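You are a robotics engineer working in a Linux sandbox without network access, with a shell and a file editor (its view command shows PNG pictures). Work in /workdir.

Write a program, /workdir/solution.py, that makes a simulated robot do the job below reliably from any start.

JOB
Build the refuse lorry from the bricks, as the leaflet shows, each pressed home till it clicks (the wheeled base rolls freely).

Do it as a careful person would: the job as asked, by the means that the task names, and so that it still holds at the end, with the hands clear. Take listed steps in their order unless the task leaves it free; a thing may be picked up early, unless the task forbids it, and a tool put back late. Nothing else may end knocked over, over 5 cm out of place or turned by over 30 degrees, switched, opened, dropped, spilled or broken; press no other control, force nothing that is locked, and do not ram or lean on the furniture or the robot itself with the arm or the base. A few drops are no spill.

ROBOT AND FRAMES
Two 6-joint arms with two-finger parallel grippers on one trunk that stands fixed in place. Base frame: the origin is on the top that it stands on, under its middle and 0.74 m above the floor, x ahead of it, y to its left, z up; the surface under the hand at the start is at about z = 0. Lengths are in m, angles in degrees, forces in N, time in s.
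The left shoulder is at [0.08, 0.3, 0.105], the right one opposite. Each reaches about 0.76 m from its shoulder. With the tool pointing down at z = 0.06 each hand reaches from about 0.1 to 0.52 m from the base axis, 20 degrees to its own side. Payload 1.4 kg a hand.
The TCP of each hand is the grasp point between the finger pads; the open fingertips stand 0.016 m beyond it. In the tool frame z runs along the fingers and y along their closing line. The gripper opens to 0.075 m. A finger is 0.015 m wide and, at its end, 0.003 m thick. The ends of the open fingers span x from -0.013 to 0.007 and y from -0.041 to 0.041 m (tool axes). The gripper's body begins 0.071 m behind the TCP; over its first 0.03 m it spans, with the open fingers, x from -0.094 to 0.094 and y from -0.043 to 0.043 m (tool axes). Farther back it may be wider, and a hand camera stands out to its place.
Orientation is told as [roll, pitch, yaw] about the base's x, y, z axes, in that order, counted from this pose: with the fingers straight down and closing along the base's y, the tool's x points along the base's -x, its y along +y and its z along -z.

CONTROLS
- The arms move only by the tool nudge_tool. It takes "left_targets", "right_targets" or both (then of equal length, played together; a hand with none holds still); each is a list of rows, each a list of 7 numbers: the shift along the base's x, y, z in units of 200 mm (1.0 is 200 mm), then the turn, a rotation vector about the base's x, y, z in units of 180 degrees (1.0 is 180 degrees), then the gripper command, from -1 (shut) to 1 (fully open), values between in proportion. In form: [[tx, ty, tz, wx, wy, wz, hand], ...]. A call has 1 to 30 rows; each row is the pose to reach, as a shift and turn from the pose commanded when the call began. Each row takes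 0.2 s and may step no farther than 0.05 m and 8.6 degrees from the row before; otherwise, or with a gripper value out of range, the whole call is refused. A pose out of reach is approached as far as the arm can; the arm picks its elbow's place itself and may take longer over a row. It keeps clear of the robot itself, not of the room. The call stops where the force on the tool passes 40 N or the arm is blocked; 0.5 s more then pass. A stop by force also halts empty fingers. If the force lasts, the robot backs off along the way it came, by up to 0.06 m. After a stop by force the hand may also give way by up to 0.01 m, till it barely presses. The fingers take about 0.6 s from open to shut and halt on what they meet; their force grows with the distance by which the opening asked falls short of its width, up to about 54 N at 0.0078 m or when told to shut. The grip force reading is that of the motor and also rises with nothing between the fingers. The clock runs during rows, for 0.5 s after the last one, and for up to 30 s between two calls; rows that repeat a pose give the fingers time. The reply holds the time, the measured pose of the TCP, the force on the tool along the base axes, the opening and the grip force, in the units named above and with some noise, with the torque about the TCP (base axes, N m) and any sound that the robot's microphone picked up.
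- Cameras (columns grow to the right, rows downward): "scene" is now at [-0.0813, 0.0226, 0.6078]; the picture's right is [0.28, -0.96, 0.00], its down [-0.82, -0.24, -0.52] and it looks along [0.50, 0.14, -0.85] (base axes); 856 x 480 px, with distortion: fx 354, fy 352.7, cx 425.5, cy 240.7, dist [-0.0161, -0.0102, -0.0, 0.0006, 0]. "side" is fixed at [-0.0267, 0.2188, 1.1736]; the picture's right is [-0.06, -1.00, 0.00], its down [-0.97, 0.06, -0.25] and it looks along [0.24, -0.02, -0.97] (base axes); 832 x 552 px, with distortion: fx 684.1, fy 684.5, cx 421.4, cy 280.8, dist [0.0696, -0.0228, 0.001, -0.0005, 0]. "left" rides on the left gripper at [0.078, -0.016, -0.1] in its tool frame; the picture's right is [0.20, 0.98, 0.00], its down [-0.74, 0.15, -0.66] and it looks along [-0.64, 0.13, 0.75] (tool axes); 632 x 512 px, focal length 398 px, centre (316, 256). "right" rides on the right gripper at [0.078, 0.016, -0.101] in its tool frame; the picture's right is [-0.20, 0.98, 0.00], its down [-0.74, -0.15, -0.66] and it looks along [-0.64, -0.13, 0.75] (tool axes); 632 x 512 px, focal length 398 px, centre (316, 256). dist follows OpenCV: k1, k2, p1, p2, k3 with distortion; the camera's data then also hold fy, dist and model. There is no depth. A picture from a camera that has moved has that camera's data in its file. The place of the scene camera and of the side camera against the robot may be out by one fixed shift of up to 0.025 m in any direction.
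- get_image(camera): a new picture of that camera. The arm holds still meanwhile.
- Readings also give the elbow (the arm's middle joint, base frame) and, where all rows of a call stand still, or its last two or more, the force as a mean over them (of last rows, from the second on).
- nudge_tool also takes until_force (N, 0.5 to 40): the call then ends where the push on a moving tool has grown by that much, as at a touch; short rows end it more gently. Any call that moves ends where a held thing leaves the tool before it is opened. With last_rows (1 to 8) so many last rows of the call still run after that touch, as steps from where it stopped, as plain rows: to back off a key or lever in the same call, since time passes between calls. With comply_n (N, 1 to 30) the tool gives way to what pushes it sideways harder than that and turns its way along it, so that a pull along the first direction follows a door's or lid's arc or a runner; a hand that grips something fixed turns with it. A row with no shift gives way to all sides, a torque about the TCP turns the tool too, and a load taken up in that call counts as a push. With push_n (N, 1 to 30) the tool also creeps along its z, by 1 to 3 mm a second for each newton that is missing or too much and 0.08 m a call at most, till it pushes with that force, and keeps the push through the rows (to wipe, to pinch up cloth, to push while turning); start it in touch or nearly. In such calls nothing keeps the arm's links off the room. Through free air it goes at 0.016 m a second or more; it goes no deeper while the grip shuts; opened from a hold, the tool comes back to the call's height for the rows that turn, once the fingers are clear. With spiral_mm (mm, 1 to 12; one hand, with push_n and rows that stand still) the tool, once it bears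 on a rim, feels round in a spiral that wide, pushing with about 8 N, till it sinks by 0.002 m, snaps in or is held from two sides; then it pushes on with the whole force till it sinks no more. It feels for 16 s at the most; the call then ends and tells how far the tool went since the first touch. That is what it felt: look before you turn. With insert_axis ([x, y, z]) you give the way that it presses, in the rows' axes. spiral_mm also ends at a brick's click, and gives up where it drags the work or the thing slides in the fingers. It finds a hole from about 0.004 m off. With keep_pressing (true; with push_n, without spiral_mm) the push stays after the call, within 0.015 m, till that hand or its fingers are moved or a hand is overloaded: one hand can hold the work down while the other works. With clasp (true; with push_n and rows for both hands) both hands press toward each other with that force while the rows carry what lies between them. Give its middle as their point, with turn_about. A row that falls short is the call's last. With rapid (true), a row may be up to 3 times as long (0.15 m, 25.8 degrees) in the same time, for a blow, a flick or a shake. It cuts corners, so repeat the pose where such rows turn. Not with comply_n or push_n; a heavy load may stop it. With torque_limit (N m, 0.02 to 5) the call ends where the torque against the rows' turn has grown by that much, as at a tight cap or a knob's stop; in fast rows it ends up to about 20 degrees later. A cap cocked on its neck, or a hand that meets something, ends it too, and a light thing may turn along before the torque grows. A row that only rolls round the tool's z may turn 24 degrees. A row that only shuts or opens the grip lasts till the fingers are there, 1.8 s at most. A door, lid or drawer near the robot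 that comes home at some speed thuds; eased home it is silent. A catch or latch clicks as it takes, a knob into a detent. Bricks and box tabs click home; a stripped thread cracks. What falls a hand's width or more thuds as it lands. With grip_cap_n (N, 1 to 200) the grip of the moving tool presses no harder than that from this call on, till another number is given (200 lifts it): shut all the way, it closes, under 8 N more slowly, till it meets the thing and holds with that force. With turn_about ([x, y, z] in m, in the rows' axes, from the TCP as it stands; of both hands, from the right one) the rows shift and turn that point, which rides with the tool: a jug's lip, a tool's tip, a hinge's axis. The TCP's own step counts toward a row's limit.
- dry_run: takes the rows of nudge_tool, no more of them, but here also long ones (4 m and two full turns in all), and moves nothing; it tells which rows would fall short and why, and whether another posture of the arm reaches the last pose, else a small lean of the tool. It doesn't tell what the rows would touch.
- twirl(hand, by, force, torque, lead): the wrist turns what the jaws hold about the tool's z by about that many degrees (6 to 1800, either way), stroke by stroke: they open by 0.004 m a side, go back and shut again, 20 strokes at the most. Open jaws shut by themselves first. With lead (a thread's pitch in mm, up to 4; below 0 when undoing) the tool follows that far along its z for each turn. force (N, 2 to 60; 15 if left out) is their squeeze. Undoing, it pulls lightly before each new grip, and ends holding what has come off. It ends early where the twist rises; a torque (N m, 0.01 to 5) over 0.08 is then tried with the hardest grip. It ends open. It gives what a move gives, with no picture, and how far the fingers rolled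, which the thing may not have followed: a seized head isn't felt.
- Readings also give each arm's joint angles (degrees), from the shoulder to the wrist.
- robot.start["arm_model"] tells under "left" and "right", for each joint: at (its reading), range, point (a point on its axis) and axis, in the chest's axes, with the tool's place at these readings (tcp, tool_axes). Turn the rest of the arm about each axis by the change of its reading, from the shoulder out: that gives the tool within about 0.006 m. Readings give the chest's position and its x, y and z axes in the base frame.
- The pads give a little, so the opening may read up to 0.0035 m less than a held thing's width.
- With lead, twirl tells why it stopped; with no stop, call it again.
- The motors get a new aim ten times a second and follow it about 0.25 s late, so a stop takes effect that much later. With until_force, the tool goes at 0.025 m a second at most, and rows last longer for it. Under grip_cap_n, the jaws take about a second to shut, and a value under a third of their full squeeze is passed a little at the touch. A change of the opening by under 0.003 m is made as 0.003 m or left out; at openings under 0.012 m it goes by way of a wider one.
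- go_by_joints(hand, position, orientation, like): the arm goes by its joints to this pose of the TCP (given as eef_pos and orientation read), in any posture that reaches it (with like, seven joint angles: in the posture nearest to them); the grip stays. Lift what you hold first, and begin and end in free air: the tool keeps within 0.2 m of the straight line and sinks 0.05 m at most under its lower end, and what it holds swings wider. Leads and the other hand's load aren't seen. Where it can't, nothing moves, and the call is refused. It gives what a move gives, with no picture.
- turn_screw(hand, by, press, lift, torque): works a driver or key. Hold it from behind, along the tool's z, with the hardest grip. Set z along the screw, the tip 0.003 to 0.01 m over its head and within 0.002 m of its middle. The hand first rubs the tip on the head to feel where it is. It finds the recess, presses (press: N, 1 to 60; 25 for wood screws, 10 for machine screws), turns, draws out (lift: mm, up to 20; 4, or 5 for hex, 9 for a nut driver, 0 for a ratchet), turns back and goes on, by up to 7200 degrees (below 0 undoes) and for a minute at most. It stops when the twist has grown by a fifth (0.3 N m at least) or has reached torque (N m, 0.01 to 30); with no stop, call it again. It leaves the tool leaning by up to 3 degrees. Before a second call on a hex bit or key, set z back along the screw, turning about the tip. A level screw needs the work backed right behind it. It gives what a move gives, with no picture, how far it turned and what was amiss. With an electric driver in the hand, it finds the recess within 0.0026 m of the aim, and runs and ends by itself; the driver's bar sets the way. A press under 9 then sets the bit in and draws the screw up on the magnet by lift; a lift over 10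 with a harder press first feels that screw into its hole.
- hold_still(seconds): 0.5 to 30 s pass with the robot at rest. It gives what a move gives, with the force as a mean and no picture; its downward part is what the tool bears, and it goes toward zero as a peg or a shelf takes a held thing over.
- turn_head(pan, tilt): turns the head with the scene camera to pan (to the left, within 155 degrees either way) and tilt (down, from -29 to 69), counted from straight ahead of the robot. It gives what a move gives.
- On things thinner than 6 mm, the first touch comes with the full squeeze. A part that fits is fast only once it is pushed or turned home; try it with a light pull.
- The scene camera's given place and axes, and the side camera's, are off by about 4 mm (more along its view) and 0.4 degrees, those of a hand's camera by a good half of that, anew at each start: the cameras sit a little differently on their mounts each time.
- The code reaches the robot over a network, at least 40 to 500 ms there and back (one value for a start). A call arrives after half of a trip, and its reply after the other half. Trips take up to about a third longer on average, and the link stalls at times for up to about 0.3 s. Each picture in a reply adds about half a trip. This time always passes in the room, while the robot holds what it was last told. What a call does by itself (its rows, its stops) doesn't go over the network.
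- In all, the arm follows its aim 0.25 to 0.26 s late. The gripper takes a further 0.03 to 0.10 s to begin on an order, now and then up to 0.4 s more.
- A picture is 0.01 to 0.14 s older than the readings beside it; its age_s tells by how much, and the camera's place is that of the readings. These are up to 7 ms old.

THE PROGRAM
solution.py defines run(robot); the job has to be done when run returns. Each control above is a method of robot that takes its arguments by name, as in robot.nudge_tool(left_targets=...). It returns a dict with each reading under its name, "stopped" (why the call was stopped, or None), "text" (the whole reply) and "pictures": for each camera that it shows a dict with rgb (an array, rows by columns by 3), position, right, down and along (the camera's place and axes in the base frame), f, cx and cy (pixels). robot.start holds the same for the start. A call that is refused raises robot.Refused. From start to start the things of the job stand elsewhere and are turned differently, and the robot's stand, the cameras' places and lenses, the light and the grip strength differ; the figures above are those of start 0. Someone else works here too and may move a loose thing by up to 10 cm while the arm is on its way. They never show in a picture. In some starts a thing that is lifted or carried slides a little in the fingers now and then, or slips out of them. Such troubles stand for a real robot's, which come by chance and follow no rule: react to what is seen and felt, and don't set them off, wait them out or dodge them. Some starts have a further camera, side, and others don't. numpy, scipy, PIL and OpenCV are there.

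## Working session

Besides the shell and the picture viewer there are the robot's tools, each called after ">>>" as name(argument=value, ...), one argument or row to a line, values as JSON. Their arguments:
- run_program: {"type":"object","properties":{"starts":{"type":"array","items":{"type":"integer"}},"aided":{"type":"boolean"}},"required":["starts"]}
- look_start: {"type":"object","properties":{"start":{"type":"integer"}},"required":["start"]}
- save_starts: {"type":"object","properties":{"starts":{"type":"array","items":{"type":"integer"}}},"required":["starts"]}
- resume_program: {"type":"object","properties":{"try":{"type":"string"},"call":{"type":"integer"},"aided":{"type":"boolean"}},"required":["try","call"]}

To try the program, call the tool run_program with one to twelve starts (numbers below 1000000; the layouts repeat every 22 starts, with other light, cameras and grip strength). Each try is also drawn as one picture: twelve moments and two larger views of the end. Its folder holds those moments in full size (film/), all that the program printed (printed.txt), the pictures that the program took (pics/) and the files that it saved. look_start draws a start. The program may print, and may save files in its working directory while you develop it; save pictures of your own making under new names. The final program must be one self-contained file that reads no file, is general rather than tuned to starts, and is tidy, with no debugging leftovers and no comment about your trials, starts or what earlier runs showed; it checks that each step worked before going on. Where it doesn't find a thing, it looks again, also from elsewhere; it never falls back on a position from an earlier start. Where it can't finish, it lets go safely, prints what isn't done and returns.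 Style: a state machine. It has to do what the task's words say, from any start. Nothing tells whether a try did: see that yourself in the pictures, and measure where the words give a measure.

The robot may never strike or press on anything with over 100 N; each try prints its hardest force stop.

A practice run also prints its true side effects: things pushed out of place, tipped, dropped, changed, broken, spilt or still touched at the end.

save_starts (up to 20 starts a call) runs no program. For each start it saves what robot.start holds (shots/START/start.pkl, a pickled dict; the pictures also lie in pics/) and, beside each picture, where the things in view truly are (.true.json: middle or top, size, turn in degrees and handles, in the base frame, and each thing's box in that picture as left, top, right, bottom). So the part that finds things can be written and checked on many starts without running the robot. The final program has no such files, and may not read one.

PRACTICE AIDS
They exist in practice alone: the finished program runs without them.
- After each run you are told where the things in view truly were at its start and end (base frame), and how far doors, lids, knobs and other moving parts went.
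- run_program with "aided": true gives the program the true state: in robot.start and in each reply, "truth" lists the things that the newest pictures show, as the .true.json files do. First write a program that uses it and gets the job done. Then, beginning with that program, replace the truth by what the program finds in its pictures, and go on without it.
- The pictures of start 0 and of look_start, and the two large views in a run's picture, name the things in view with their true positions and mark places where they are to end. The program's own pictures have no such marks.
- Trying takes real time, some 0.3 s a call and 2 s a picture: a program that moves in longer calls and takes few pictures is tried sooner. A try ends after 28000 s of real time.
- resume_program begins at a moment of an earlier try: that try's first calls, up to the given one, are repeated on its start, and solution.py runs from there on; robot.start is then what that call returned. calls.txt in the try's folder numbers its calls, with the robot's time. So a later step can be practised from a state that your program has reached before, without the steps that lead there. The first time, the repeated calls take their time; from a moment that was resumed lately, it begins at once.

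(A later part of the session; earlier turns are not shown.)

>>> run_program(
  starts=[449,450,451,452,453,454,455,456,457,458,459,460],
)

```text
start 449: the program ran to its end; ended at 1445 s after 839 calls; force stops 0; side effects: none; picture: runs/067_start449/film.png
truly, at the start (base frame, m): dark grey wheeled base middle [0.329, 0.262, 0.018], turned 81.0 degrees; green two-by-four brick middle [0.318, 0.416, 0.012], turned -102.0 degrees; green two-by-four brick middle [0.42, -0.027, 0.012], turned -99.0 degrees; black two-by-four building plate middle [0.47, -0.139, 0.005], turned -14.0 degrees; black two-by-four building plate middle [0.12, -0.053, 0.005], turned 154.0 degrees; orange two-by-four brick middle [0.42, 0.158, 0.012], turned -5.0 degrees; white two-by-four building plate middle [0.218, 0.646, 0.005], turned -152.0 degrees; white two-by-four building plate middle [0.445, 0.546, 0.005], turned -179.0 degrees; green two-by-four brick middle [0.369, 0.681, 0.012], turned 104.0 degrees; green two-by-four brick middle [0.24, 0.519, 0.012], turned -40.0 degrees; green two-by-four sloped brick middle [0.265, -0.027, 0.012], turned -60.0 degrees; green two-by-four brick middle [0.413, 0.091, 0.012], turned 43.0 degrees; orange one-by-four brick middle [0.425, 0.469, 0.012], turned -150.0 degrees; orange one-by-four brick middle [0.232, 0.286, 0.012], turned 129.0 degrees; white one-by-four window frame middle [0.213, 0.362, 0.021], turned -43.0 degrees; grey two-by-four building tile middle [0.45, 0.345, 0.003], turned -138.0 degrees
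truly, at the end (base frame, m): dark grey wheeled base middle [0.341, 0.202, 0.018], turned 71.0 degrees; green two-by-four brick middle [0.357, 0.197, 0.044], turned -109.0 degrees; green two-by-four brick middle [0.357, 0.197, 0.069], turned 71.0 degrees; black two-by-four building plate middle [0.326, 0.156, 0.037], turned -19.0 degrees; black two-by-four building plate middle [0.357, 0.247, 0.037], turned -19.0 degrees; orange two-by-four brick middle [0.326, 0.156, 0.05], turned -19.0 degrees; white two-by-four building plate middle [0.347, 0.217, 0.057], turned 161.0 degrees; white two-by-four building plate middle [0.336, 0.187, 0.057], turned -19.0 degrees; green two-by-four brick middle [0.336, 0.187, 0.089], turned -19.0 degrees; green two-by-four brick middle [0.326, 0.207, 0.069], turned -109.0 degrees; green two-by-four sloped brick middle [0.347, 0.217, 0.089], turned 71.0 degrees; green two-by-four brick middle [0.326, 0.207, 0.044], turned 71.0 degrees; orange one-by-four brick middle [0.329, 0.164, 0.069], turned -19.0 degrees; orange one-by-four brick middle [0.329, 0.164, 0.089], turned 161.0 degrees; white one-by-four window frame middle [0.324, 0.149, 0.079], turned -19.0 degrees; grey two-by-four building tile middle [0.336, 0.187, 0.099], turned 161.0 degrees
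Step 2: the green 2x4 brick is in its place.
Step 2: the green 2x4 brick is in its place.
Step 3: the black plate is in its place.
Step 3: the black plate is in its place.
Step 4: the orange 2x4 brick is in its place.
Step 4: the white plate is in its place.
Step 4: the white plate is in its place.
Step 5: the green 2x4 brick is in its place.
Step 5: the green 2x4 brick is in its place.
Step 6: the green sloped brick is in its place.
Step 6: the green 2x4 brick is in its place.
Step 7: the orange 1x4 brick is in its place.
descend: the way to the orange 1x4 brick is no longer free
Step 7: the orange 1x4 brick is in its place.
Step 7: the window frame is in its place.
Step 8: the grey tile is in its place.
Step 8: the orange plate is in its place.
Step 9: the blue 2x2 brick is in its place.
Step 9: the blue 2x2 brick is in its place.
Step 10: the yellow tile is in its place.
Step 10: the yellow round brick is in its place.

start 450: the program ran to its end; ended at 1707 s after 948 calls; force stops 0; side effects: none; picture: runs/067_start450/film.png
truly, at the start (base frame, m): dark grey wheeled base middle [0.37, 0.083, 0.018], turned -3.0 degrees; green two-by-four brick middle [0.318, 0.224, 0.012], turned 20.0 degrees; green two-by-four brick middle [0.209, 0.027, 0.012], turned 65.0 degrees; black two-by-four building plate middle [0.164, -0.311, 0.005], turned 89.0 degrees; black two-by-four building plate middle [0.32, -0.408, 0.005], turned 104.0 degrees; orange two-by-four brick middle [0.419, -0.076, 0.012], turned -100.0 degrees; white two-by-four building plate middle [0.322, 0.295, 0.005], turned -8.0 degrees; white two-by-four building plate middle [0.406, 0.248, 0.005], turned 77.0 degrees; green two-by-four brick middle [0.059, 0.512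, 0.012], turned 124.0 degrees; green two-by-four brick middle [0.453, 0.357, 0.012], turned -20.0 degrees; green two-by-four sloped brick middle [0.351, -0.21, 0.012], turned -80.0 degrees; green two-by-four brick middle [0.155, -0.115, 0.012], turned 99.0 degrees; orange one-by-four brick middle [0.112, 0.052, 0.012], turned -52.0 degrees; orange one-by-four brick middle [0.357, 0.414, 0.012], turned -119.0 degrees; white one-by-four window frame middle [0.247, 0.253, 0.021], turned 69.0 degrees; grey two-by-four building tile middle [0.229, 0.4, 0.003], turned -157.0 degrees
truly, at the end (base frame, m): dark grey wheeled base middle [0.339, 0.449, 0.018], turned 120.0 degrees; green two-by-four brick middle [0.325, 0.441, 0.044], turned 120.0 degrees; green two-by-four brick middle [0.325, 0.441, 0.069], turned 120.0 degrees; black two-by-four building plate middle [0.315, 0.491, 0.037], turned 30.0 degrees; black two-by-four building plate middle [0.363, 0.408, 0.037], turned -150.0 degrees; orange two-by-four brick middle [0.363, 0.408, 0.05], turned 30.0 degrees; white two-by-four building plate middle [0.347, 0.436, 0.057], turned 30.0 degrees; white two-by-four building plate middle [0.331, 0.463, 0.057], turned 30.0 degrees; green two-by-four brick middle [0.353, 0.458, 0.044], turned -60.0 degrees; green two-by-four brick middle [0.347, 0.436, 0.089], turned -150.0 degrees; green two-by-four sloped brick middle [0.331, 0.463, 0.089], turned 120.0 degrees; green two-by-four brick middle [0.353, 0.457, 0.069], turned -60.0 degrees; orange one-by-four brick middle [0.359, 0.415, 0.089], turned -150.0 degrees; orange one-by-four brick middle [0.359, 0.415, 0.069], turned -150.0 degrees; white one-by-four window frame middle [0.367, 0.401, 0.079], turned -150.0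 degrees; grey two-by-four building tile middle [0.347, 0.436, 0.099], turned 30.0 degrees
Step 2: the green 2x4 brick is in its place.
Step 2: the green 2x4 brick is in its place.
reach: the right arm has no free way
descend: the fingers did not get down beside the black plate
descend: the way to the black plate is no longer free
Step 3: the black plate is in its place.
Step 3: the black plate is in its place.
Step 4: the orange 2x4 brick is in its place.
grip: the white plate does not show in the hand
The white plate has fallen.
Step 4: the white plate is in its place.
Step 4: the white plate is in its place.
Step 5: the green 2x4 brick is in its place.
Step 5: the green 2x4 brick is in its place.
Step 6: the green sloped brick is in its place.
Step 6: the green 2x4 brick is in its place.
Step 7: the orange 1x4 brick is in its place.
Step 7: the orange 1x4 brick is in its place.
Step 7: the window frame is in its place.
Step 8: the grey tile is in its place.
Step 8: the orange plate is in its place.
Step 9: the blue 2x2 brick is in its place.
Step 9: the blue 2x2 brick is in its place.
Step 10: the yellow tile is in its place.
Step 10: the yellow round brick is in its place.

start 451: the program ran to its end; ended at 1896 s after 925 calls; force stops 0; side effects: none; picture: runs/067_start451/film.png
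truly, at the start (base frame, m): dark grey wheeled base middle [0.356, 0.227, 0.018], turned -73.0 degrees; green two-by-four brick middle [0.485, 0.253, 0.012], turned -133.0 degrees; green two-by-four brick middle [0.401, -0.121, 0.012], turned 71.0 degrees; black two-by-four building plate middle [0.335, 0.057, 0.005], turned -173.0 degrees; black two-by-four building plate middle [0.384, -0.015, 0.005], turned -178.0 degrees; orange two-by-four brick middle [0.477, -0.016, 0.012], turned -140.0 degrees; white two-by-four building plate middle [0.267, 0.678, 0.005], turned -86.0 degrees; white two-by-four building plate middle [0.413, 0.419, 0.005], turned -148.0 degrees; green two-by-four brick middle [0.585, 0.614, 0.012], turned -83.0 degrees; green two-by-four brick middle [0.158, 0.429, 0.012], turned 126.0 degrees; green two-by-four sloped brick middle [0.164, 0.185, 0.012], turned 135.0 degrees; green two-by-four brick middle [0.154, 0.068, 0.012], turned 64.0 degrees; orange one-by-four brick middle [0.132, 0.646, 0.012], turned 65.0 degrees; orange one-by-four brick middle [0.187, 0.348, 0.012], turned -176.0 degrees; white one-by-four window frame middle [0.437, 0.525, 0.021], turned -83.0 degrees; grey two-by-four building tile middle [0.612, 0.517, 0.003], turned 53.0 degrees
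truly, at the end (base frame, m): dark grey wheeled base middle [0.355, 0.248, 0.018], turned -101.0 degrees; green two-by-four brick middle [0.339, 0.251, 0.044], turned 79.0 degrees; green two-by-four brick middle [0.371, 0.245, 0.069], turned -101.0 degrees; black two-by-four building plate middle [0.364, 0.295, 0.037], turned -11.0 degrees; black two-by-four building plate middle [0.346, 0.201, 0.037], turned 169.0 degrees; orange two-by-four brick middle [0.346, 0.201, 0.05], turned -11.0 degrees; white two-by-four building plate middle [0.358, 0.264, 0.057], turned -11.0 degrees; white two-by-four building plate middle [0.352, 0.233, 0.057], turned -11.0 degrees; green two-by-four brick middle [0.352, 0.233, 0.089], turned 169.0 degrees; green two-by-four brick middle [0.339, 0.251, 0.069], turned -101.0 degrees; green two-by-four sloped brick middle [0.358, 0.264, 0.089], turned 79.0 degrees; green two-by-four brick middle [0.371, 0.245, 0.044], turned -101.0 degrees; orange one-by-four brick middle [0.347, 0.209, 0.069], turned 169.0 degrees; orange one-by-four brick middle [0.347, 0.209, 0.089], turned -11.0 degrees; white one-by-four window frame middle [0.344, 0.193, 0.079], turned -11.0 degrees; grey two-by-four building tile middle [0.352, 0.233, 0.099], turned 169.0 degrees
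Step 2: the green 2x4 brick is in its place.
Step 2: the green 2x4 brick is in its place.
Step 3: the black plate is in its place.
Step 3: the black plate is in its place.
Step 4: the orange 2x4 brick is in its place.
Step 4: the white plate is in its place.
Step 4: the white plate is in its place.
Step 5: the green 2x4 brick is in its place.
Step 5: the green 2x4 brick is in its place.
Step 6: the green sloped brick is in its place.
descend: the fingers did not get down beside the green 2x4 brick
drag: the green 2x4 brick is not where it was
Step 6: the green 2x4 brick is in its place.
bring: the orange 1x4 brick sits badly in the fingers
Step 7: the orange 1x4 brick is in its place.
Step 7: the orange 1x4 brick is in its place.
Step 7: the window frame is in its place.
Step 8: the grey tile is in its place.
Step 8: the orange plate is in its place.
Step 9: the blue 2x2 brick is in its place.
Step 9: the blue 2x2 brick is in its place.
Step 10: the yellow tile is in its place.
Step 10: the yellow round brick is in its place.

start 452: the program ran to its end; ended at 11857 s after 5225 calls; force stops 1, the hardest at 43 N; side effects: none; picture: runs/067_start452/film.png
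truly, at the start (base frame, m): dark grey wheeled base middle [0.314, -0.135, 0.018], turned 73.0 degrees; green two-by-four brick middle [0.164, 0.086, 0.012], turned -136.0 degrees; green two-by-four brick middle [0.36, -0.485, 0.012], turned -32.0 degrees; black two-by-four building plate middle [0.425, -0.191, 0.005], turned -56.0 degrees; black two-by-four building plate middle [0.183, -0.416, 0.005], turned -85.0 degrees; orange two-by-four brick middle [0.379, 0.024, 0.012], turned -42.0 degrees; white two-by-four building plate middle [0.085, 0.106, 0.005], turned -65.0 degrees; white two-by-four building plate middle [0.261, 0.025, 0.005], turned -66.0 degrees; green two-by-four brick middle [0.208, 0.377, 0.012], turned -80.0 degrees; green two-by-four brick middle [0.361, 0.32, 0.012], turned -4.0 degrees; green two-by-four sloped brick middle [0.365, -0.384, 0.012], turned 92.0 degrees; green two-by-four brick middle [0.279, -0.272, 0.012], turned 98.0 degrees; orange one-by-four brick middle [0.434, 0.118, 0.012], turned 9.0 degrees; orange one-by-four brick middle [0.354, 0.205, 0.012], turned -76.0 degrees; white one-by-four window frame middle [0.239, 0.137, 0.021], turned 85.0 degrees; grey two-by-four building tile middle [0.518, 0.186, 0.003], turned -27.0 degrees
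truly, at the end (base frame, m): dark grey wheeled base middle [0.135, -0.013, 0.018], turned 163.0 degrees; green two-by-four brick middle [0.13, -0.028, 0.069], turned 163.0 degrees; green two-by-four brick middle [0.139, 0.002, 0.044], turned 163.0 degrees; black two-by-four building plate middle [0.181, -0.027, 0.037], turned 73.0 degrees; black two-by-four building plate middle [0.089, 0.001, 0.037], turned 73.0 degrees; orange two-by-four brick middle [0.181, -0.027, 0.05], turned 73.0 degrees; white two-by-four building plate middle [0.119, -0.008, 0.057], turned 73.0 degrees; white two-by-four building plate middle [0.15, -0.018, 0.057], turned -107.0 degrees; green two-by-four brick middle [0.15, -0.018, 0.089], turned 73.0 degrees; green two-by-four brick middle [0.14, 0.002, 0.07], turned 163.0 degrees; green two-by-four sloped brick middle [0.12, -0.009, 0.089], turned 163.0 degrees; green two-by-four brick middle [0.13, -0.028, 0.044], turned 163.0 degrees; orange one-by-four brick middle [0.173, -0.025, 0.069], turned -107.0 degrees; orange one-by-four brick middle [0.173, -0.025, 0.089], turned 73.0 degrees; white one-by-four window frame middle [0.188, -0.03, 0.079], turned -107.0 degrees; grey two-by-four building tile middle [0.15, -0.018, 0.099], turned -107.0 degrees
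grip: the wheeled base does not show in the hand
The wheeled base has fallen.
Step 2: the green 2x4 brick is in its place.
Step 2: the green 2x4 brick is in its place.
Step 3: the black plate is in its place.
Step 3: the black plate is in its place.
descend: the fingers did not get down beside the orange 2x4 brick
Step 4: the orange 2x4 brick is in its place.
Step 4: the white plate is in its place.
Step 4: the white plate is in its place.
Step 5: the green 2x4 brick is in its place.
Step 5: the green 2x4 brick is in its place.
Step 6: the green sloped brick is in its place.
Step 6: the green 2x4 brick is in its place.
Step 7: the orange 1x4 brick is in its place.
Step 7: the orange 1x4 brick is in its place.
Step 7: the window frame is in its place.
Step 8: the grey tile is in its place.
Step 8: the orange plate is in its place.
Step 9: the blue 2x2 brick is in its place.
Step 9: the blue 2x2 brick is in its place.
try_lifting: the lorry has slipped from under the part
inspect: the lorry is not where it was
inspect: the lorry is not where it was
inspect: the lorry is not where it was
inspect: the lorry is not where it was
inspect: the yellow tile is not in its place
reach: the wheeled base is not where it was
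search: not found: wheeled base, yellow tile
search: not found: wheeled base, yellow tile
search: not found: wheeled base, yellow tile
reach: the wheeled base is not where it was
reach: the wheeled base is not where it was
search: not found: wheeled base, yellow tile
search: not found: yellow tile
search: the left arm fell short: stopped in row 14 (left hand): the arm was blocked; the commanded pose is now the measured one
grip: the wheeled base does not show in the hand
put_down: something lies under the wheeled base
plan_tipping: no hand can get at the lorry
plan_tipping: no hand can get at the lorry
plan_tipping: no hand can get at the lorry
plan_tipping: no hand can get at the lorry
plan_tipping: no hand can get at the lorry
plan_tipping: no hand can get at the lorry
plan_tipping: no hand can get at the lorry
plan_tipping: no hand can get at the lorry
Not done: step 10, yellow tile.
Not done: step 10, yellow round brick.

start 453: the program ran to its end; ended at 1395 s after 886 calls; force stops 0; side effects: none; picture: runs/067_start453/film.png
truly, at the start (base frame, m): dark grey wheeled base middle [0.326, 0.237, 0.018], turned -82.0 degrees; green two-by-four brick middle [0.091, 0.578, 0.012], turned 30.0 degrees; green two-by-four brick middle [0.206, 0.304, 0.012], turned 97.0 degrees; black two-by-four building plate middle [0.429, -0.018, 0.005], turned -152.0 degrees; black two-by-four building plate middle [0.377, -0.136, 0.005], turned -142.0 degrees; orange two-by-four brick middle [0.345, -0.236, 0.012], turned 171.0 degrees; white two-by-four building plate middle [0.591, 0.62, 0.005], turned 91.0 degrees; white two-by-four building plate middle [0.252, 0.397, 0.005], turned -13.0 degrees; green two-by-four brick middle [0.189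, 0.588, 0.012], turned 152.0 degrees; green two-by-four brick middle [0.527, 0.536, 0.012], turned -42.0 degrees; green two-by-four sloped brick middle [0.136, 0.037, 0.012], turned 64.0 degrees; green two-by-four brick middle [0.219, 0.166, 0.012], turned 16.0 degrees; orange one-by-four brick middle [0.158, 0.455, 0.012], turned 51.0 degrees; orange one-by-four brick middle [0.299, 0.527, 0.012], turned 116.0 degrees; white one-by-four window frame middle [0.273, 0.618, 0.021], turned -174.0 degrees; grey two-by-four building tile middle [0.409, 0.477, 0.003], turned -6.0 degrees
truly, at the end (base frame, m): dark grey wheeled base middle [0.353, 0.239, 0.018], turned -102.0 degrees; green two-by-four brick middle [0.337, 0.242, 0.069], turned -102.0 degrees; green two-by-four brick middle [0.368, 0.236, 0.069], turned -101.0 degrees; black two-by-four building plate middle [0.362, 0.286, 0.037], turned -12.0 degrees; black two-by-four building plate middle [0.343, 0.192, 0.037], turned 168.0 degrees; orange two-by-four brick middle [0.343, 0.192, 0.05], turned -12.0 degrees; white two-by-four building plate middle [0.356, 0.255, 0.057], turned 168.0 degrees; white two-by-four building plate middle [0.35, 0.223, 0.057], turned 168.0 degrees; green two-by-four brick middle [0.368, 0.236, 0.044], turned 78.0 degrees; green two-by-four brick middle [0.35, 0.223, 0.089], turned 168.0 degrees; green two-by-four sloped brick middle [0.356, 0.255, 0.089], turned 78.0 degrees; green two-by-four brick middle [0.337, 0.242, 0.044], turned 78.0 degrees; orange one-by-four brick middle [0.345, 0.2, 0.089], turned 168.0 degrees; orange one-by-four brick middle [0.345, 0.2, 0.069], turned -12.0 degrees; white one-by-four window frame middle [0.342, 0.184, 0.079], turned -12.0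 degrees; grey two-by-four building tile middle [0.35, 0.223, 0.099], turned 169.0 degrees
Step 2: the green 2x4 brick is in its place.
Step 2: the green 2x4 brick is in its place.
Step 3: the black plate is in its place.
Step 3: the black plate is in its place.
Step 4: the orange 2x4 brick is in its place.
Step 4: the white plate is in its place.
Step 4: the white plate is in its place.
Step 5: the green 2x4 brick is in its place.
Step 5: the green 2x4 brick is in its place.
Step 6: the green sloped brick is in its place.
Step 6: the green 2x4 brick is in its place.
bring: the orange 1x4 brick sits badly in the fingers
Step 7: the orange 1x4 brick is in its place.
Step 7: the orange 1x4 brick is in its place.
bring: the window frame sits badly in the fingers
Step 7: the window frame is in its place.
Step 8: the grey tile is in its place.
Step 8: the orange plate is in its place.
Step 9: the blue 2x2 brick is in its place.
Step 9: the blue 2x2 brick is in its place.
Step 10: the yellow tile is in its place.
Step 10: the yellow round brick is in its place.

start 454: the program ran to its end; ended at 1383 s after 830 calls; force stops 1, the hardest at 40 N; side effects: none; picture: runs/067_start454/film.png
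truly, at the start (base frame, m): dark grey wheeled base middle [0.371, 0.271, 0.018], turned -131.0 degrees; green two-by-four brick middle [0.605, 0.546, 0.012], turned 131.0 degrees; green two-by-four brick middle [0.307, 0.144, 0.012], turned 164.0 degrees; black two-by-four building plate middle [0.389, -0.091, 0.005], turned -67.0 degrees; black two-by-four building plate middle [0.435, -0.213, 0.005], turned 26.0 degrees; orange two-by-four brick middle [0.25, 0.47, 0.012], turned -143.0 degrees; white two-by-four building plate middle [0.223, 0.661, 0.005], turned -19.0 degrees; white two-by-four building plate middle [0.46, 0.601, 0.005], turned 64.0 degrees; green two-by-four brick middle [0.43, 0.439, 0.012], turned -41.0 degrees; green two-by-four brick middle [0.231, 0.757, 0.012], turned 65.0 degrees; green two-by-four sloped brick middle [0.233, 0.042, 0.012], turned -170.0 degrees; green two-by-four brick middle [0.469, 0.012, 0.012], turned -125.0 degrees; orange one-by-four brick middle [0.355, 0.575, 0.012], turned 177.0 degrees; orange one-by-four brick middle [0.141, 0.255, 0.012], turned 114.0 degrees; white one-by-four window frame middle [0.382, 0.737, 0.021], turned -134.0 degrees; grey two-by-four building tile middle [0.217, 0.538, 0.003], turned 8.0 degrees
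truly, at the end (base frame, m): dark grey wheeled base middle [0.358, 0.284, 0.018], turned -97.0 degrees; green two-by-four brick middle [0.356, 0.268, 0.089], turned -7.0 degrees; green two-by-four brick middle [0.342, 0.286, 0.044], turned -97.0 degrees; black two-by-four building plate middle [0.363, 0.332, 0.037], turned 173.0 degrees; black two-by-four building plate middle [0.352, 0.236, 0.037], turned -7.0 degrees; orange two-by-four brick middle [0.352, 0.236, 0.05], turned -7.0 degrees; white two-by-four building plate middle [0.356, 0.268, 0.057], turned 173.0 degrees; white two-by-four building plate middle [0.36, 0.3, 0.057], turned -7.0 degrees; green two-by-four brick middle [0.374, 0.282, 0.044], turned -97.0 degrees; green two-by-four brick middle [0.374, 0.282, 0.069], turned -97.0 degrees; green two-by-four sloped brick middle [0.36, 0.3, 0.089], turned 83.0 degrees; green two-by-four brick middle [0.342, 0.286, 0.069], turned -97.0 degrees; orange one-by-four brick middle [0.353, 0.244, 0.069], turned -7.0 degrees; orange one-by-four brick middle [0.353, 0.244, 0.089], turned 173.0 degrees; white one-by-four window frame middle [0.351, 0.229, 0.079], turned -7.0 degrees; grey two-by-four building tile middle [0.356, 0.268, 0.099], turned 173.0 degrees
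Step 2: the green 2x4 brick is in its place.
Step 2: the green 2x4 brick is in its place.
Step 3: the black plate is in its place.
Step 3: the black plate is in its place.
Step 4: the orange 2x4 brick is in its place.
Step 4: the white plate is in its place.
Step 4: the white plate is in its place.
Step 5: the green 2x4 brick is in its place.
Step 5: the green 2x4 brick is in its place.
Step 6: the green sloped brick is in its place.
Step 6: the green 2x4 brick is in its place.
Step 7: the orange 1x4 brick is in its place.
put_down: there is no room for the orange 1x4 brick
Step 7: the orange 1x4 brick is in its place.
Step 7: the window frame is in its place.
Step 8: the grey tile is in its place.
Step 8: the orange plate is in its place.
Step 9: the blue 2x2 brick is in its place.
Step 9: the blue 2x2 brick is in its place.
Step 10: the yellow tile is in its place.
Step 10: the yellow round brick is in its place.

start 455: the program ran to its end; ended at 1590 s after 1032 calls; force stops 0; side effects: none; picture: runs/067_start455/film.png
truly, at the start (base frame, m): dark grey wheeled base middle [0.294, -0.088, 0.018], turned -76.0 degrees; green two-by-four brick middle [0.611, 0.204, 0.012], turned -71.0 degrees; green two-by-four brick middle [0.451, -0.175, 0.012], turned 95.0 degrees; black two-by-four building plate middle [0.209, -0.239, 0.005], turned -172.0 degrees; black two-by-four building plate middle [0.46, -0.454, 0.005], turned -9.0 degrees; orange two-by-four brick middle [0.285, -0.394, 0.012], turned -143.0 degrees; white two-by-four building plate middle [0.107, -0.029, 0.005], turned -71.0 degrees; white two-by-four building plate middle [0.157, 0.225, 0.005], turned -2.0 degrees; green two-by-four brick middle [0.423, 0.352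, 0.012], turned -113.0 degrees; green two-by-four brick middle [0.243, 0.237, 0.012], turned 1.0 degrees; green two-by-four sloped brick middle [0.195, -0.46, 0.012], turned 125.0 degrees; green two-by-four brick middle [0.347, -0.309, 0.012], turned 167.0 degrees; orange one-by-four brick middle [0.19, -0.04, 0.012], turned 71.0 degrees; orange one-by-four brick middle [0.404, 0.086, 0.012], turned -28.0 degrees; white one-by-four window frame middle [0.202, 0.386, 0.021], turned -139.0 degrees; grey two-by-four building tile middle [0.415, 0.0, 0.003], turned -142.0 degrees
truly, at the end (base frame, m): dark grey wheeled base middle [0.29, -0.075, 0.018], turned -60.0 degrees; green two-by-four brick middle [0.304, -0.067, 0.069], turned 120.0 degrees; green two-by-four brick middle [0.304, -0.067, 0.044], turned 120.0 degrees; black two-by-four building plate middle [0.266, -0.034, 0.037], turned -150.0 degrees; black two-by-four building plate middle [0.313, -0.117, 0.037], turned 30.0 degrees; orange two-by-four brick middle [0.313, -0.117, 0.05], turned -150.0 degrees; white two-by-four building plate middle [0.298, -0.089, 0.057], turned -150.0 degrees; white two-by-four building plate middle [0.282, -0.061, 0.057], turned 30.0 degrees; green two-by-four brick middle [0.298, -0.089, 0.089], turned -150.0 degrees; green two-by-four brick middle [0.276, -0.083, 0.069], turned 120.0 degrees; green two-by-four sloped brick middle [0.282, -0.061, 0.089], turned 120.0 degrees; green two-by-four brick middle [0.276, -0.083, 0.044], turned -60.0 degrees; orange one-by-four brick middle [0.309, -0.11, 0.069], turned -150.0 degrees; orange one-by-four brick middle [0.309, -0.11, 0.089], turned -150.0 degrees; white one-by-four window frame middle [0.317, -0.124, 0.079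], turned 30.0 degrees; grey two-by-four building tile middle [0.298, -0.089, 0.099], turned -150.0 degrees
Step 2: the green 2x4 brick is in its place.
Step 2: the green 2x4 brick is in its place.
Step 3: the black plate is in its place.
Step 3: the black plate is in its place.
Step 4: the orange 2x4 brick is in its place.
Step 4: the white plate is in its place.
descend: the way to the white plate is no longer free
Step 4: the white plate is in its place.
Step 5: the green 2x4 brick is in its place.
Step 5: the green 2x4 brick is in its place.
Step 6: the green sloped brick is in its place.
descend: the green 2x4 brick is not where it was
Step 6: the green 2x4 brick is in its place.
bring: the orange 1x4 brick sits badly in the fingers
bring: the orange 1x4 brick sits badly in the fingers
Step 7: the orange 1x4 brick is in its place.
Step 7: the orange 1x4 brick is in its place.
Step 7: the window frame is in its place.
Step 8: the grey tile is in its place.
Step 8: the orange plate is in its place.
Step 9: the blue 2x2 brick is in its place.
Step 9: the blue 2x2 brick is in its place.
Step 10: the yellow tile is in its place.
Step 10: the yellow round brick is in its place.

start 456: the program ran to its end; ended at 1116 s after 673 calls; force stops 3, the hardest at 50 N; side effects: none; picture: runs/067_start456/film.png
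truly, at the start (base frame, m): dark grey wheeled base middle [0.338, 0.242, 0.018], turned -127.0 degrees; green two-by-four brick middle [0.465, 0.439, 0.012], turned -139.0 degrees; green two-by-four brick middle [0.355, -0.225, 0.012], turned 5.0 degrees; black two-by-four building plate middle [0.36, 0.015, 0.005], turned 35.0 degrees; black two-by-four building plate middle [0.114, 0.105, 0.005], turned 103.0 degrees; orange two-by-four brick middle [0.495, -0.179, 0.012], turned -116.0 degrees; white two-by-four building plate middle [0.474, 0.29, 0.005], turned -158.0 degrees; white two-by-four building plate middle [0.262, 0.447, 0.005], turned -74.0 degrees; green two-by-four brick middle [0.341, 0.618, 0.012], turned -176.0 degrees; green two-by-four brick middle [0.208, 0.759, 0.012], turned 148.0 degrees; green two-by-four sloped brick middle [0.06, -0.084, 0.012], turned 118.0 degrees; green two-by-four brick middle [0.193, -0.039, 0.012], turned 171.0 degrees; orange one-by-four brick middle [0.618, 0.654, 0.012], turned 95.0 degrees; orange one-by-four brick middle [0.217, 0.567, 0.012], turned -40.0 degrees; white one-by-four window frame middle [0.108, 0.399, 0.021], turned 78.0 degrees; grey two-by-four building tile middle [0.376, 0.405, 0.003], turned 60.0 degrees
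truly, at the end (base frame, m): dark grey wheeled base middle [0.333, 0.247, 0.018], turned -102.0 degrees; green two-by-four brick middle [0.317, 0.25, 0.044], turned 78.0 degrees; green two-by-four brick middle [0.348, 0.244, 0.069], turned 78.0 degrees; black two-by-four building plate middle [0.342, 0.294, 0.037], turned 168.0 degrees; black two-by-four building plate middle [0.323, 0.2, 0.037], turned 168.0 degrees; orange two-by-four brick middle [0.323, 0.2, 0.05], turned -12.0 degrees; white two-by-four building plate middle [0.33, 0.231, 0.056], turned -12.0 degrees; white two-by-four building plate middle [0.336, 0.262, 0.056], turned -12.0 degrees; green two-by-four brick middle [0.348, 0.244, 0.044], turned 78.0 degrees; green two-by-four brick middle [0.33, 0.231, 0.088], turned 168.0 degrees; green two-by-four sloped brick middle [0.336, 0.262, 0.088], turned 78.0 degrees; green two-by-four brick middle [0.317, 0.25, 0.069], turned -102.0 degrees; orange one-by-four brick middle [0.325, 0.208, 0.089], turned -12.0 degrees; orange one-by-four brick middle [0.325, 0.208, 0.069], turned 168.0 degrees; white one-by-four window frame middle [0.109, 0.399, 0.021], turned 78.0 degrees; grey two-by-four building tile middle [0.376, 0.405, 0.003], turned 60.0 degrees
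Step 2: the green 2x4 brick is in its place.
Step 2: the green 2x4 brick is in its place.
Step 3: the black plate is in its place.
Step 3: the black plate is in its place.
reach: the orange 2x4 brick is not where it was
Step 4: the orange 2x4 brick is in its place.
Step 4: the white plate is in its place.
Step 4: the white plate is in its place.
Step 5: the green 2x4 brick is in its place.
Step 5: the green 2x4 brick is in its place.
Step 6: the green sloped brick is in its place.
Step 6: the green 2x4 brick is in its place.
Step 7: the orange 1x4 brick is in its place.
drag: the orange 1x4 brick is not where it was
Step 7: the orange 1x4 brick is in its place.
grip: the window frame is stuck fast
descend: the left arm fell short: out of reach
reach: the left arm has no free way
grip: the window frame is stuck fast
reach: the left arm has no free way
drag: the left arm fell short: out of reach
reach: the left arm has no free way
choose_part: no hand can get at the window frame
grip: the window frame is stuck fast
Not done: step 7, window frame.
Not done: step 8, grey tile.
Not done: step 8, orange plate.
Not done: step 9, blue 2x2 brick.
Not done: step 9, blue 2x2 brick.
Not done: step 10, yellow tile.
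Not done: step 10, yellow round brick.

start 457: the program ran to its end; ended at 1838 s after 987 calls; force stops 0; side effects: none; picture: runs/067_start457/film.png
truly, at the start (base frame, m): dark grey wheeled base middle [0.375, 0.217, 0.018], turned 91.0 degrees; green two-by-four brick middle [0.475, 0.246, 0.012], turned 130.0 degrees; green two-by-four brick middle [0.487, 0.169, 0.012], turned 166.0 degrees; black two-by-four building plate middle [0.253, 0.034, 0.005], turned 136.0 degrees; black two-by-four building plate middle [0.201, -0.038, 0.005], turned 2.0 degrees; orange two-by-four brick middle [0.219, 0.153, 0.012], turned -76.0 degrees; white two-by-four building plate middle [0.605, 0.595, 0.005], turned -63.0 degrees; white two-by-four building plate middle [0.336, 0.448, 0.005], turned 18.0 degrees; green two-by-four brick middle [0.527, 0.488, 0.012], turned -97.0 degrees; green two-by-four brick middle [0.178, 0.322, 0.012], turned 178.0 degrees; green two-by-four sloped brick middle [0.093, 0.154, 0.012], turned -91.0 degrees; green two-by-four brick middle [0.282, -0.18, 0.012], turned -42.0 degrees; orange one-by-four brick middle [0.243, 0.28, 0.012], turned -79.0 degrees; orange one-by-four brick middle [0.148, 0.538, 0.012], turned 9.0 degrees; white one-by-four window frame middle [0.274, 0.679, 0.021], turned -173.0 degrees; grey two-by-four building tile middle [0.382, 0.35, 0.003], turned 71.0 degrees
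truly, at the end (base frame, m): dark grey wheeled base middle [0.36, 0.286, 0.018], turned 83.0 degrees; green two-by-four brick middle [0.376, 0.284, 0.044], turned 83.0 degrees; green two-by-four brick middle [0.344, 0.288, 0.044], turned 83.0 degrees; black two-by-four building plate middle [0.366, 0.334, 0.037], turned -7.0 degrees; black two-by-four building plate middle [0.354, 0.239, 0.037], turned -7.0 degrees; orange two-by-four brick middle [0.354, 0.239, 0.05], turned 173.0 degrees; white two-by-four building plate middle [0.362, 0.302, 0.057], turned -7.0 degrees; white two-by-four building plate middle [0.358, 0.27, 0.057], turned 173.0 degrees; green two-by-four brick middle [0.376, 0.284, 0.069], turned -97.0 degrees; green two-by-four brick middle [0.344, 0.288, 0.069], turned 83.0 degrees; green two-by-four sloped brick middle [0.362, 0.302, 0.089], turned 83.0 degrees; green two-by-four brick middle [0.358, 0.27, 0.089], turned -7.0 degrees; orange one-by-four brick middle [0.355, 0.247, 0.089], turned -7.0 degrees; orange one-by-four brick middle [0.355, 0.247, 0.069], turned 173.0 degrees; white one-by-four window frame middle [0.353, 0.231, 0.079], turned -7.0 degrees; grey two-by-four building tile middle [0.358, 0.27, 0.099], turned 173.0 degrees
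Step 2: the green 2x4 brick is in its place.
Step 2: the green 2x4 brick is in its place.
Step 3: the black plate is in its place.
Step 3: the black plate is in its place.
Step 4: the orange 2x4 brick is in its place.
Step 4: the white plate is in its place.
grip: the white plate does not show in the hand
Step 4: the white plate is in its place.
Step 5: the green 2x4 brick is in its place.
Step 5: the green 2x4 brick is in its place.
reach: the left arm has no free way
reach: the left arm has no free way
Step 6: the green sloped brick is in its place.
Step 6: the green 2x4 brick is in its place.
Step 7: the orange 1x4 brick is in its place.
Step 7: the orange 1x4 brick is in its place.
Step 7: the window frame is in its place.
Step 8: the grey tile is in its place.
Step 8: the orange plate is in its place.
Step 9: the blue 2x2 brick is in its place.
Step 9: the blue 2x2 brick is in its place.
bring: the left arm fell short: stopped in row 6 (left hand): the held thing left the tool; the commanded pose is now the measured one
The yellow tile has fallen.
reach: the yellow tile is not where it was
Step 10: the yellow tile is in its place.
Step 10: the yellow round brick is in its place.

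start 458: the program ran to its end; ended at 2039 s after 997 calls; force stops 0; side effects: none; picture: runs/067_start458/film.png
truly, at the start (base frame, m): dark grey wheeled base middle [0.258, 0.106, 0.018], turned 115.0 degrees; green two-by-four brick middle [0.353, 0.358, 0.012], turned 131.0 degrees; green two-by-four brick middle [-0.022, -0.115, 0.012], turned 139.0 degrees; black two-by-four building plate middle [0.183, -0.287, 0.005], turned -24.0 degrees; black two-by-four building plate middle [0.268, -0.167, 0.005], turned 85.0 degrees; orange two-by-four brick middle [0.351, -0.027, 0.012], turned 41.0 degrees; white two-by-four building plate middle [0.365, 0.266, 0.005], turned -180.0 degrees; white two-by-four building plate middle [0.196, 0.316, 0.005], turned -155.0 degrees; green two-by-four brick middle [0.472, 0.498, 0.012], turned 48.0 degrees; green two-by-four brick middle [0.122, 0.057, 0.012], turned -173.0 degrees; green two-by-four sloped brick middle [0.105, -0.137, 0.012], turned 128.0 degrees; green two-by-four brick middle [0.461, -0.24, 0.012], turned 34.0 degrees; orange one-by-four brick middle [0.266, 0.481, 0.012], turned -43.0 degrees; orange one-by-four brick middle [0.375, 0.13, 0.012], turned 68.0 degrees; white one-by-four window frame middle [0.432, 0.368, 0.021], turned 99.0 degrees; grey two-by-four building tile middle [0.505, 0.385, 0.003], turned -106.0 degrees
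truly, at the end (base frame, m): dark grey wheeled base middle [0.301, 0.126, 0.018], turned 54.0 degrees; green two-by-four brick middle [0.288, 0.135, 0.044], turned 54.0 degrees; green two-by-four brick middle [0.291, 0.113, 0.089], turned -36.0 degrees; black two-by-four building plate middle [0.272, 0.087, 0.037], turned 144.0 degrees; black two-by-four building plate middle [0.329, 0.165, 0.037], turned 144.0 degrees; orange two-by-four brick middle [0.272, 0.087, 0.05], turned 144.0 degrees; white two-by-four building plate middle [0.291, 0.113, 0.057], turned -36.0 degrees; white two-by-four building plate middle [0.31, 0.139, 0.057], turned -36.0 degrees; green two-by-four brick middle [0.314, 0.116, 0.044], turned -126.0 degrees; green two-by-four brick middle [0.288, 0.135, 0.069], turned 54.0 degrees; green two-by-four sloped brick middle [0.31, 0.139, 0.089], turned 54.0 degrees; green two-by-four brick middle [0.314, 0.116, 0.069], turned -126.0 degrees; orange one-by-four brick middle [0.277, 0.094, 0.089], turned 144.0 degrees; orange one-by-four brick middle [0.277, 0.094, 0.069], turned -36.0 degrees; white one-by-four window frame middle [0.268, 0.081, 0.079], turned 144.0 degrees; grey two-by-four building tile middle [0.291, 0.113, 0.099], turned 144.0 degrees
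Step 2: the green 2x4 brick is in its place.
Step 2: the green 2x4 brick is in its place.
Step 3: the black plate is in its place.
descend: the black plate is not where it was
Step 3: the black plate is in its place.
Step 4: the orange 2x4 brick is in its place.
Step 4: the white plate is in its place.
Step 4: the white plate is in its place.
Step 5: the green 2x4 brick is in its place.
Step 5: the green 2x4 brick is in its place.
Step 6: the green sloped brick is in its place.
reach: the right arm has no free way
choose_part: no hand can get at the green 2x4 brick
choose_part: no hand can get at the green 2x4 brick
choose_part: no hand can get at the green 2x4 brick
choose_part: no hand can get at the green 2x4 brick
choose_part: no hand can get at the green 2x4 brick
choose_part: no hand can get at the green 2x4 brick
choose_part: no hand can get at the green 2x4 brick
choose_part: no hand can get at the green 2x4 brick
choose_part: no hand can get at the green 2x4 brick
choose_part: no hand can get at the green 2x4 brick
choose_part: no hand can get at the green 2x4 brick
choose_part: no hand can get at the green 2x4 brick
choose_part: no hand can get at the green 2x4 brick
Step 6: the green 2x4 brick is in its place.
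Step 7: the orange 1x4 brick is in its place.
Step 7: the orange 1x4 brick is in its place.
Step 7: the window frame is in its place.
Step 8: the grey tile is in its place.
Step 8: the orange plate is in its place.
Step 9: the blue 2x2 brick is in its place.
Step 9: the blue 2x2 brick is in its place.
Step 10: the yellow tile is in its place.
Step 10: the yellow round brick is in its place.

start 459: the program ran to its end; ended at 1874 s after 1103 calls; force stops 0; side effects: none; picture: runs/067_start459/film.png
truly, at the start (base frame, m): dark grey wheeled base middle [0.32, -0.024, 0.018], turned 33.0 degrees; green two-by-four brick middle [0.289, 0.303, 0.012], turned -103.0 degrees; green two-by-four brick middle [0.178, -0.036, 0.012], turned 139.0 degrees; black two-by-four building plate middle [0.231, -0.302, 0.005], turned -87.0 degrees; black two-by-four building plate middle [0.433, -0.273, 0.005], turned 92.0 degrees; orange two-by-four brick middle [0.115, -0.477, 0.012], turned -121.0 degrees; white two-by-four building plate middle [0.189, 0.05, 0.005], turned -179.0 degrees; white two-by-four building plate middle [0.216, 0.184, 0.005], turned 88.0 degrees; green two-by-four brick middle [0.168, 0.258, 0.012], turned 10.0 degrees; green two-by-four brick middle [0.404, 0.153, 0.012], turned -172.0 degrees; green two-by-four sloped brick middle [0.146, -0.263, 0.012], turned 161.0 degrees; green two-by-four brick middle [0.302, -0.507, 0.012], turned 38.0 degrees; orange one-by-four brick middle [0.536, 0.258, 0.012], turned 17.0 degrees; orange one-by-four brick middle [0.434, 0.079, 0.012], turned -166.0 degrees; white one-by-four window frame middle [0.394, 0.284, 0.021], turned -69.0 degrees; grey two-by-four building tile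 middle [0.073, 0.113, 0.003], turned 62.0 degrees
truly, at the end (base frame, m): dark grey wheeled base middle [0.335, -0.132, 0.018], turned -59.0 degrees; green two-by-four brick middle [0.344, -0.146, 0.089], turned -149.0 degrees; green two-by-four brick middle [0.322, -0.14, 0.044], turned 121.0 degrees; black two-by-four building plate middle [0.36, -0.173, 0.037], turned -149.0 degrees; black two-by-four building plate middle [0.311, -0.091, 0.037], turned 31.0 degrees; orange two-by-four brick middle [0.36, -0.173, 0.05], turned -149.0 degrees; white two-by-four building plate middle [0.344, -0.146, 0.057], turned 31.0 degrees; white two-by-four building plate middle [0.327, -0.118, 0.057], turned 31.0 degrees; green two-by-four brick middle [0.349, -0.124, 0.069], turned 121.0 degrees; green two-by-four brick middle [0.322, -0.14, 0.069], turned 121.0 degrees; green two-by-four sloped brick middle [0.327, -0.118, 0.089], turned 121.0 degrees; green two-by-four brick middle [0.349, -0.124, 0.044], turned 121.0 degrees; orange one-by-four brick middle [0.356, -0.166, 0.089], turned 31.0 degrees; orange one-by-four brick middle [0.356, -0.166, 0.069], turned 31.0 degrees; white one-by-four window frame middle [0.364, -0.18, 0.079], turned 31.0 degrees; grey two-by-four building tile middle [0.344, -0.146, 0.099], turned -149.0 degrees
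Step 2: the green 2x4 brick is in its place.
Step 2: the green 2x4 brick is in its place.
Step 3: the black plate is in its place.
grip: the black plate does not show in the hand
The black plate has fallen.
Step 3: the black plate is in its place.
Step 4: the orange 2x4 brick is in its place.
Step 4: the white plate is in its place.
Step 4: the white plate is in its place.
Step 5: the green 2x4 brick is in its place.
Step 5: the green 2x4 brick is in its place.
reach: the right arm has no free way
reach: the right arm fell short: out of reach
Step 6: the green sloped brick is in its place.
bring: the right arm fell short: stopped in row 10 (right hand): the held thing left the tool; the commanded pose is now the measured one
The green 2x4 brick has fallen.
Step 6: the green 2x4 brick is in its place.
Step 7: the orange 1x4 brick is in its place.
put_down: the left arm fell short: out of reach
Step 7: the orange 1x4 brick is in its place.
Step 7: the window frame is in its place.
reach: the left arm has no free way
reach: the left arm has no free way
put_down: there is no room for the grey tile
Step 8: the grey tile is in its place.
bring: the orange plate sits badly in the fingers
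Step 8: the orange plate is in its place.
Step 9: the blue 2x2 brick is in its place.
Step 9: the blue 2x2 brick is in its place.
Step 10: the yellow tile is in its place.
Step 10: the yellow round brick is in its place.

start 460: the program ran to its end; ended at 1511 s after 895 calls; force stops 0; side effects: none; picture: runs/067_start460/film.png
truly, at the start (base frame, m): dark grey wheeled base middle [0.397, 0.307, 0.018], turned 150.0 degrees; green two-by-four brick middle [0.259, 0.398, 0.012], turned 81.0 degrees; green two-by-four brick middle [0.439, 0.169, 0.012], turned 121.0 degrees; black two-by-four building plate middle [0.333, 0.115, 0.005], turned -74.0 degrees; black two-by-four building plate middle [0.108, 0.0, 0.005], turned 127.0 degrees; orange two-by-four brick middle [0.387, -0.253, 0.012], turned -103.0 degrees; white two-by-four building plate middle [0.212, 0.564, 0.005], turned -48.0 degrees; white two-by-four building plate middle [0.487, 0.437, 0.005], turned -85.0 degrees; green two-by-four brick middle [0.482, 0.691, 0.012], turned -89.0 degrees; green two-by-four brick middle [0.162, 0.447, 0.012], turned 0.0 degrees; green two-by-four sloped brick middle [0.447, 0.059, 0.012], turned -172.0 degrees; green two-by-four brick middle [0.332, -0.003, 0.012], turned 148.0 degrees; orange one-by-four brick middle [0.15, 0.655, 0.012], turned 89.0 degrees; orange one-by-four brick middle [0.491, 0.556, 0.012], turned -72.0 degrees; white one-by-four window frame middle [0.352, 0.531, 0.021], turned -64.0 degrees; grey two-by-four building tile middle [0.171, 0.282, 0.003], turned 168.0 degrees
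truly, at the end (base frame, m): dark grey wheeled base middle [0.377, 0.301, 0.018], turned 102.0 degrees; green two-by-four brick middle [0.392, 0.305, 0.069], turned -78.0 degrees; green two-by-four brick middle [0.361, 0.298, 0.044], turned 102.0 degrees; black two-by-four building plate middle [0.367, 0.348, 0.037], turned 12.0 degrees; black two-by-four building plate middle [0.387, 0.254, 0.037], turned -168.0 degrees; orange two-by-four brick middle [0.387, 0.254, 0.05], turned 12.0 degrees; white two-by-four building plate middle [0.38, 0.286, 0.057], turned -168.0 degrees; white two-by-four building plate middle [0.373, 0.317, 0.057], turned -168.0 degrees; green two-by-four brick middle [0.38, 0.286, 0.089], turned -168.0 degrees; green two-by-four brick middle [0.392, 0.305, 0.044], turned -78.0 degrees; green two-by-four sloped brick middle [0.374, 0.317, 0.089], turned 102.0 degrees; green two-by-four brick middle [0.361, 0.298, 0.069], turned -78.0 degrees; orange one-by-four brick middle [0.385, 0.262, 0.069], turned -168.0 degrees; orange one-by-four brick middle [0.385, 0.262, 0.089], turned -168.0 degrees; white one-by-four window frame middle [0.389, 0.247, 0.079], turned -168.0 degrees; grey two-by-four building tile middle [0.38, 0.285, 0.099], turned -168.0 degrees
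Step 2: the green 2x4 brick is in its place.
Step 2: the green 2x4 brick is in its place.
Step 3: the black plate is in its place.
Step 3: the black plate is in its place.
Step 4: the orange 2x4 brick is in its place.
Step 4: the white plate is in its place.
Step 4: the white plate is in its place.
Step 5: the green 2x4 brick is in its place.
Step 5: the green 2x4 brick is in its place.
Step 6: the green sloped brick is in its place.
Step 6: the green 2x4 brick is in its place.
Step 7: the orange 1x4 brick is in its place.
Step 7: the orange 1x4 brick is in its place.
Step 7: the window frame is in its place.
descend: the left arm fell short: out of reach
reach: the left arm has no free way
Step 8: the grey tile is in its place.
Step 8: the orange plate is in its place.
Step 9: the blue 2x2 brick is in its place.
reach: the blue 2x2 brick is not where it was
Step 9: the blue 2x2 brick is in its place.
Step 10: the yellow tile is in its place.
Step 10: the yellow round brick is in its place.
```

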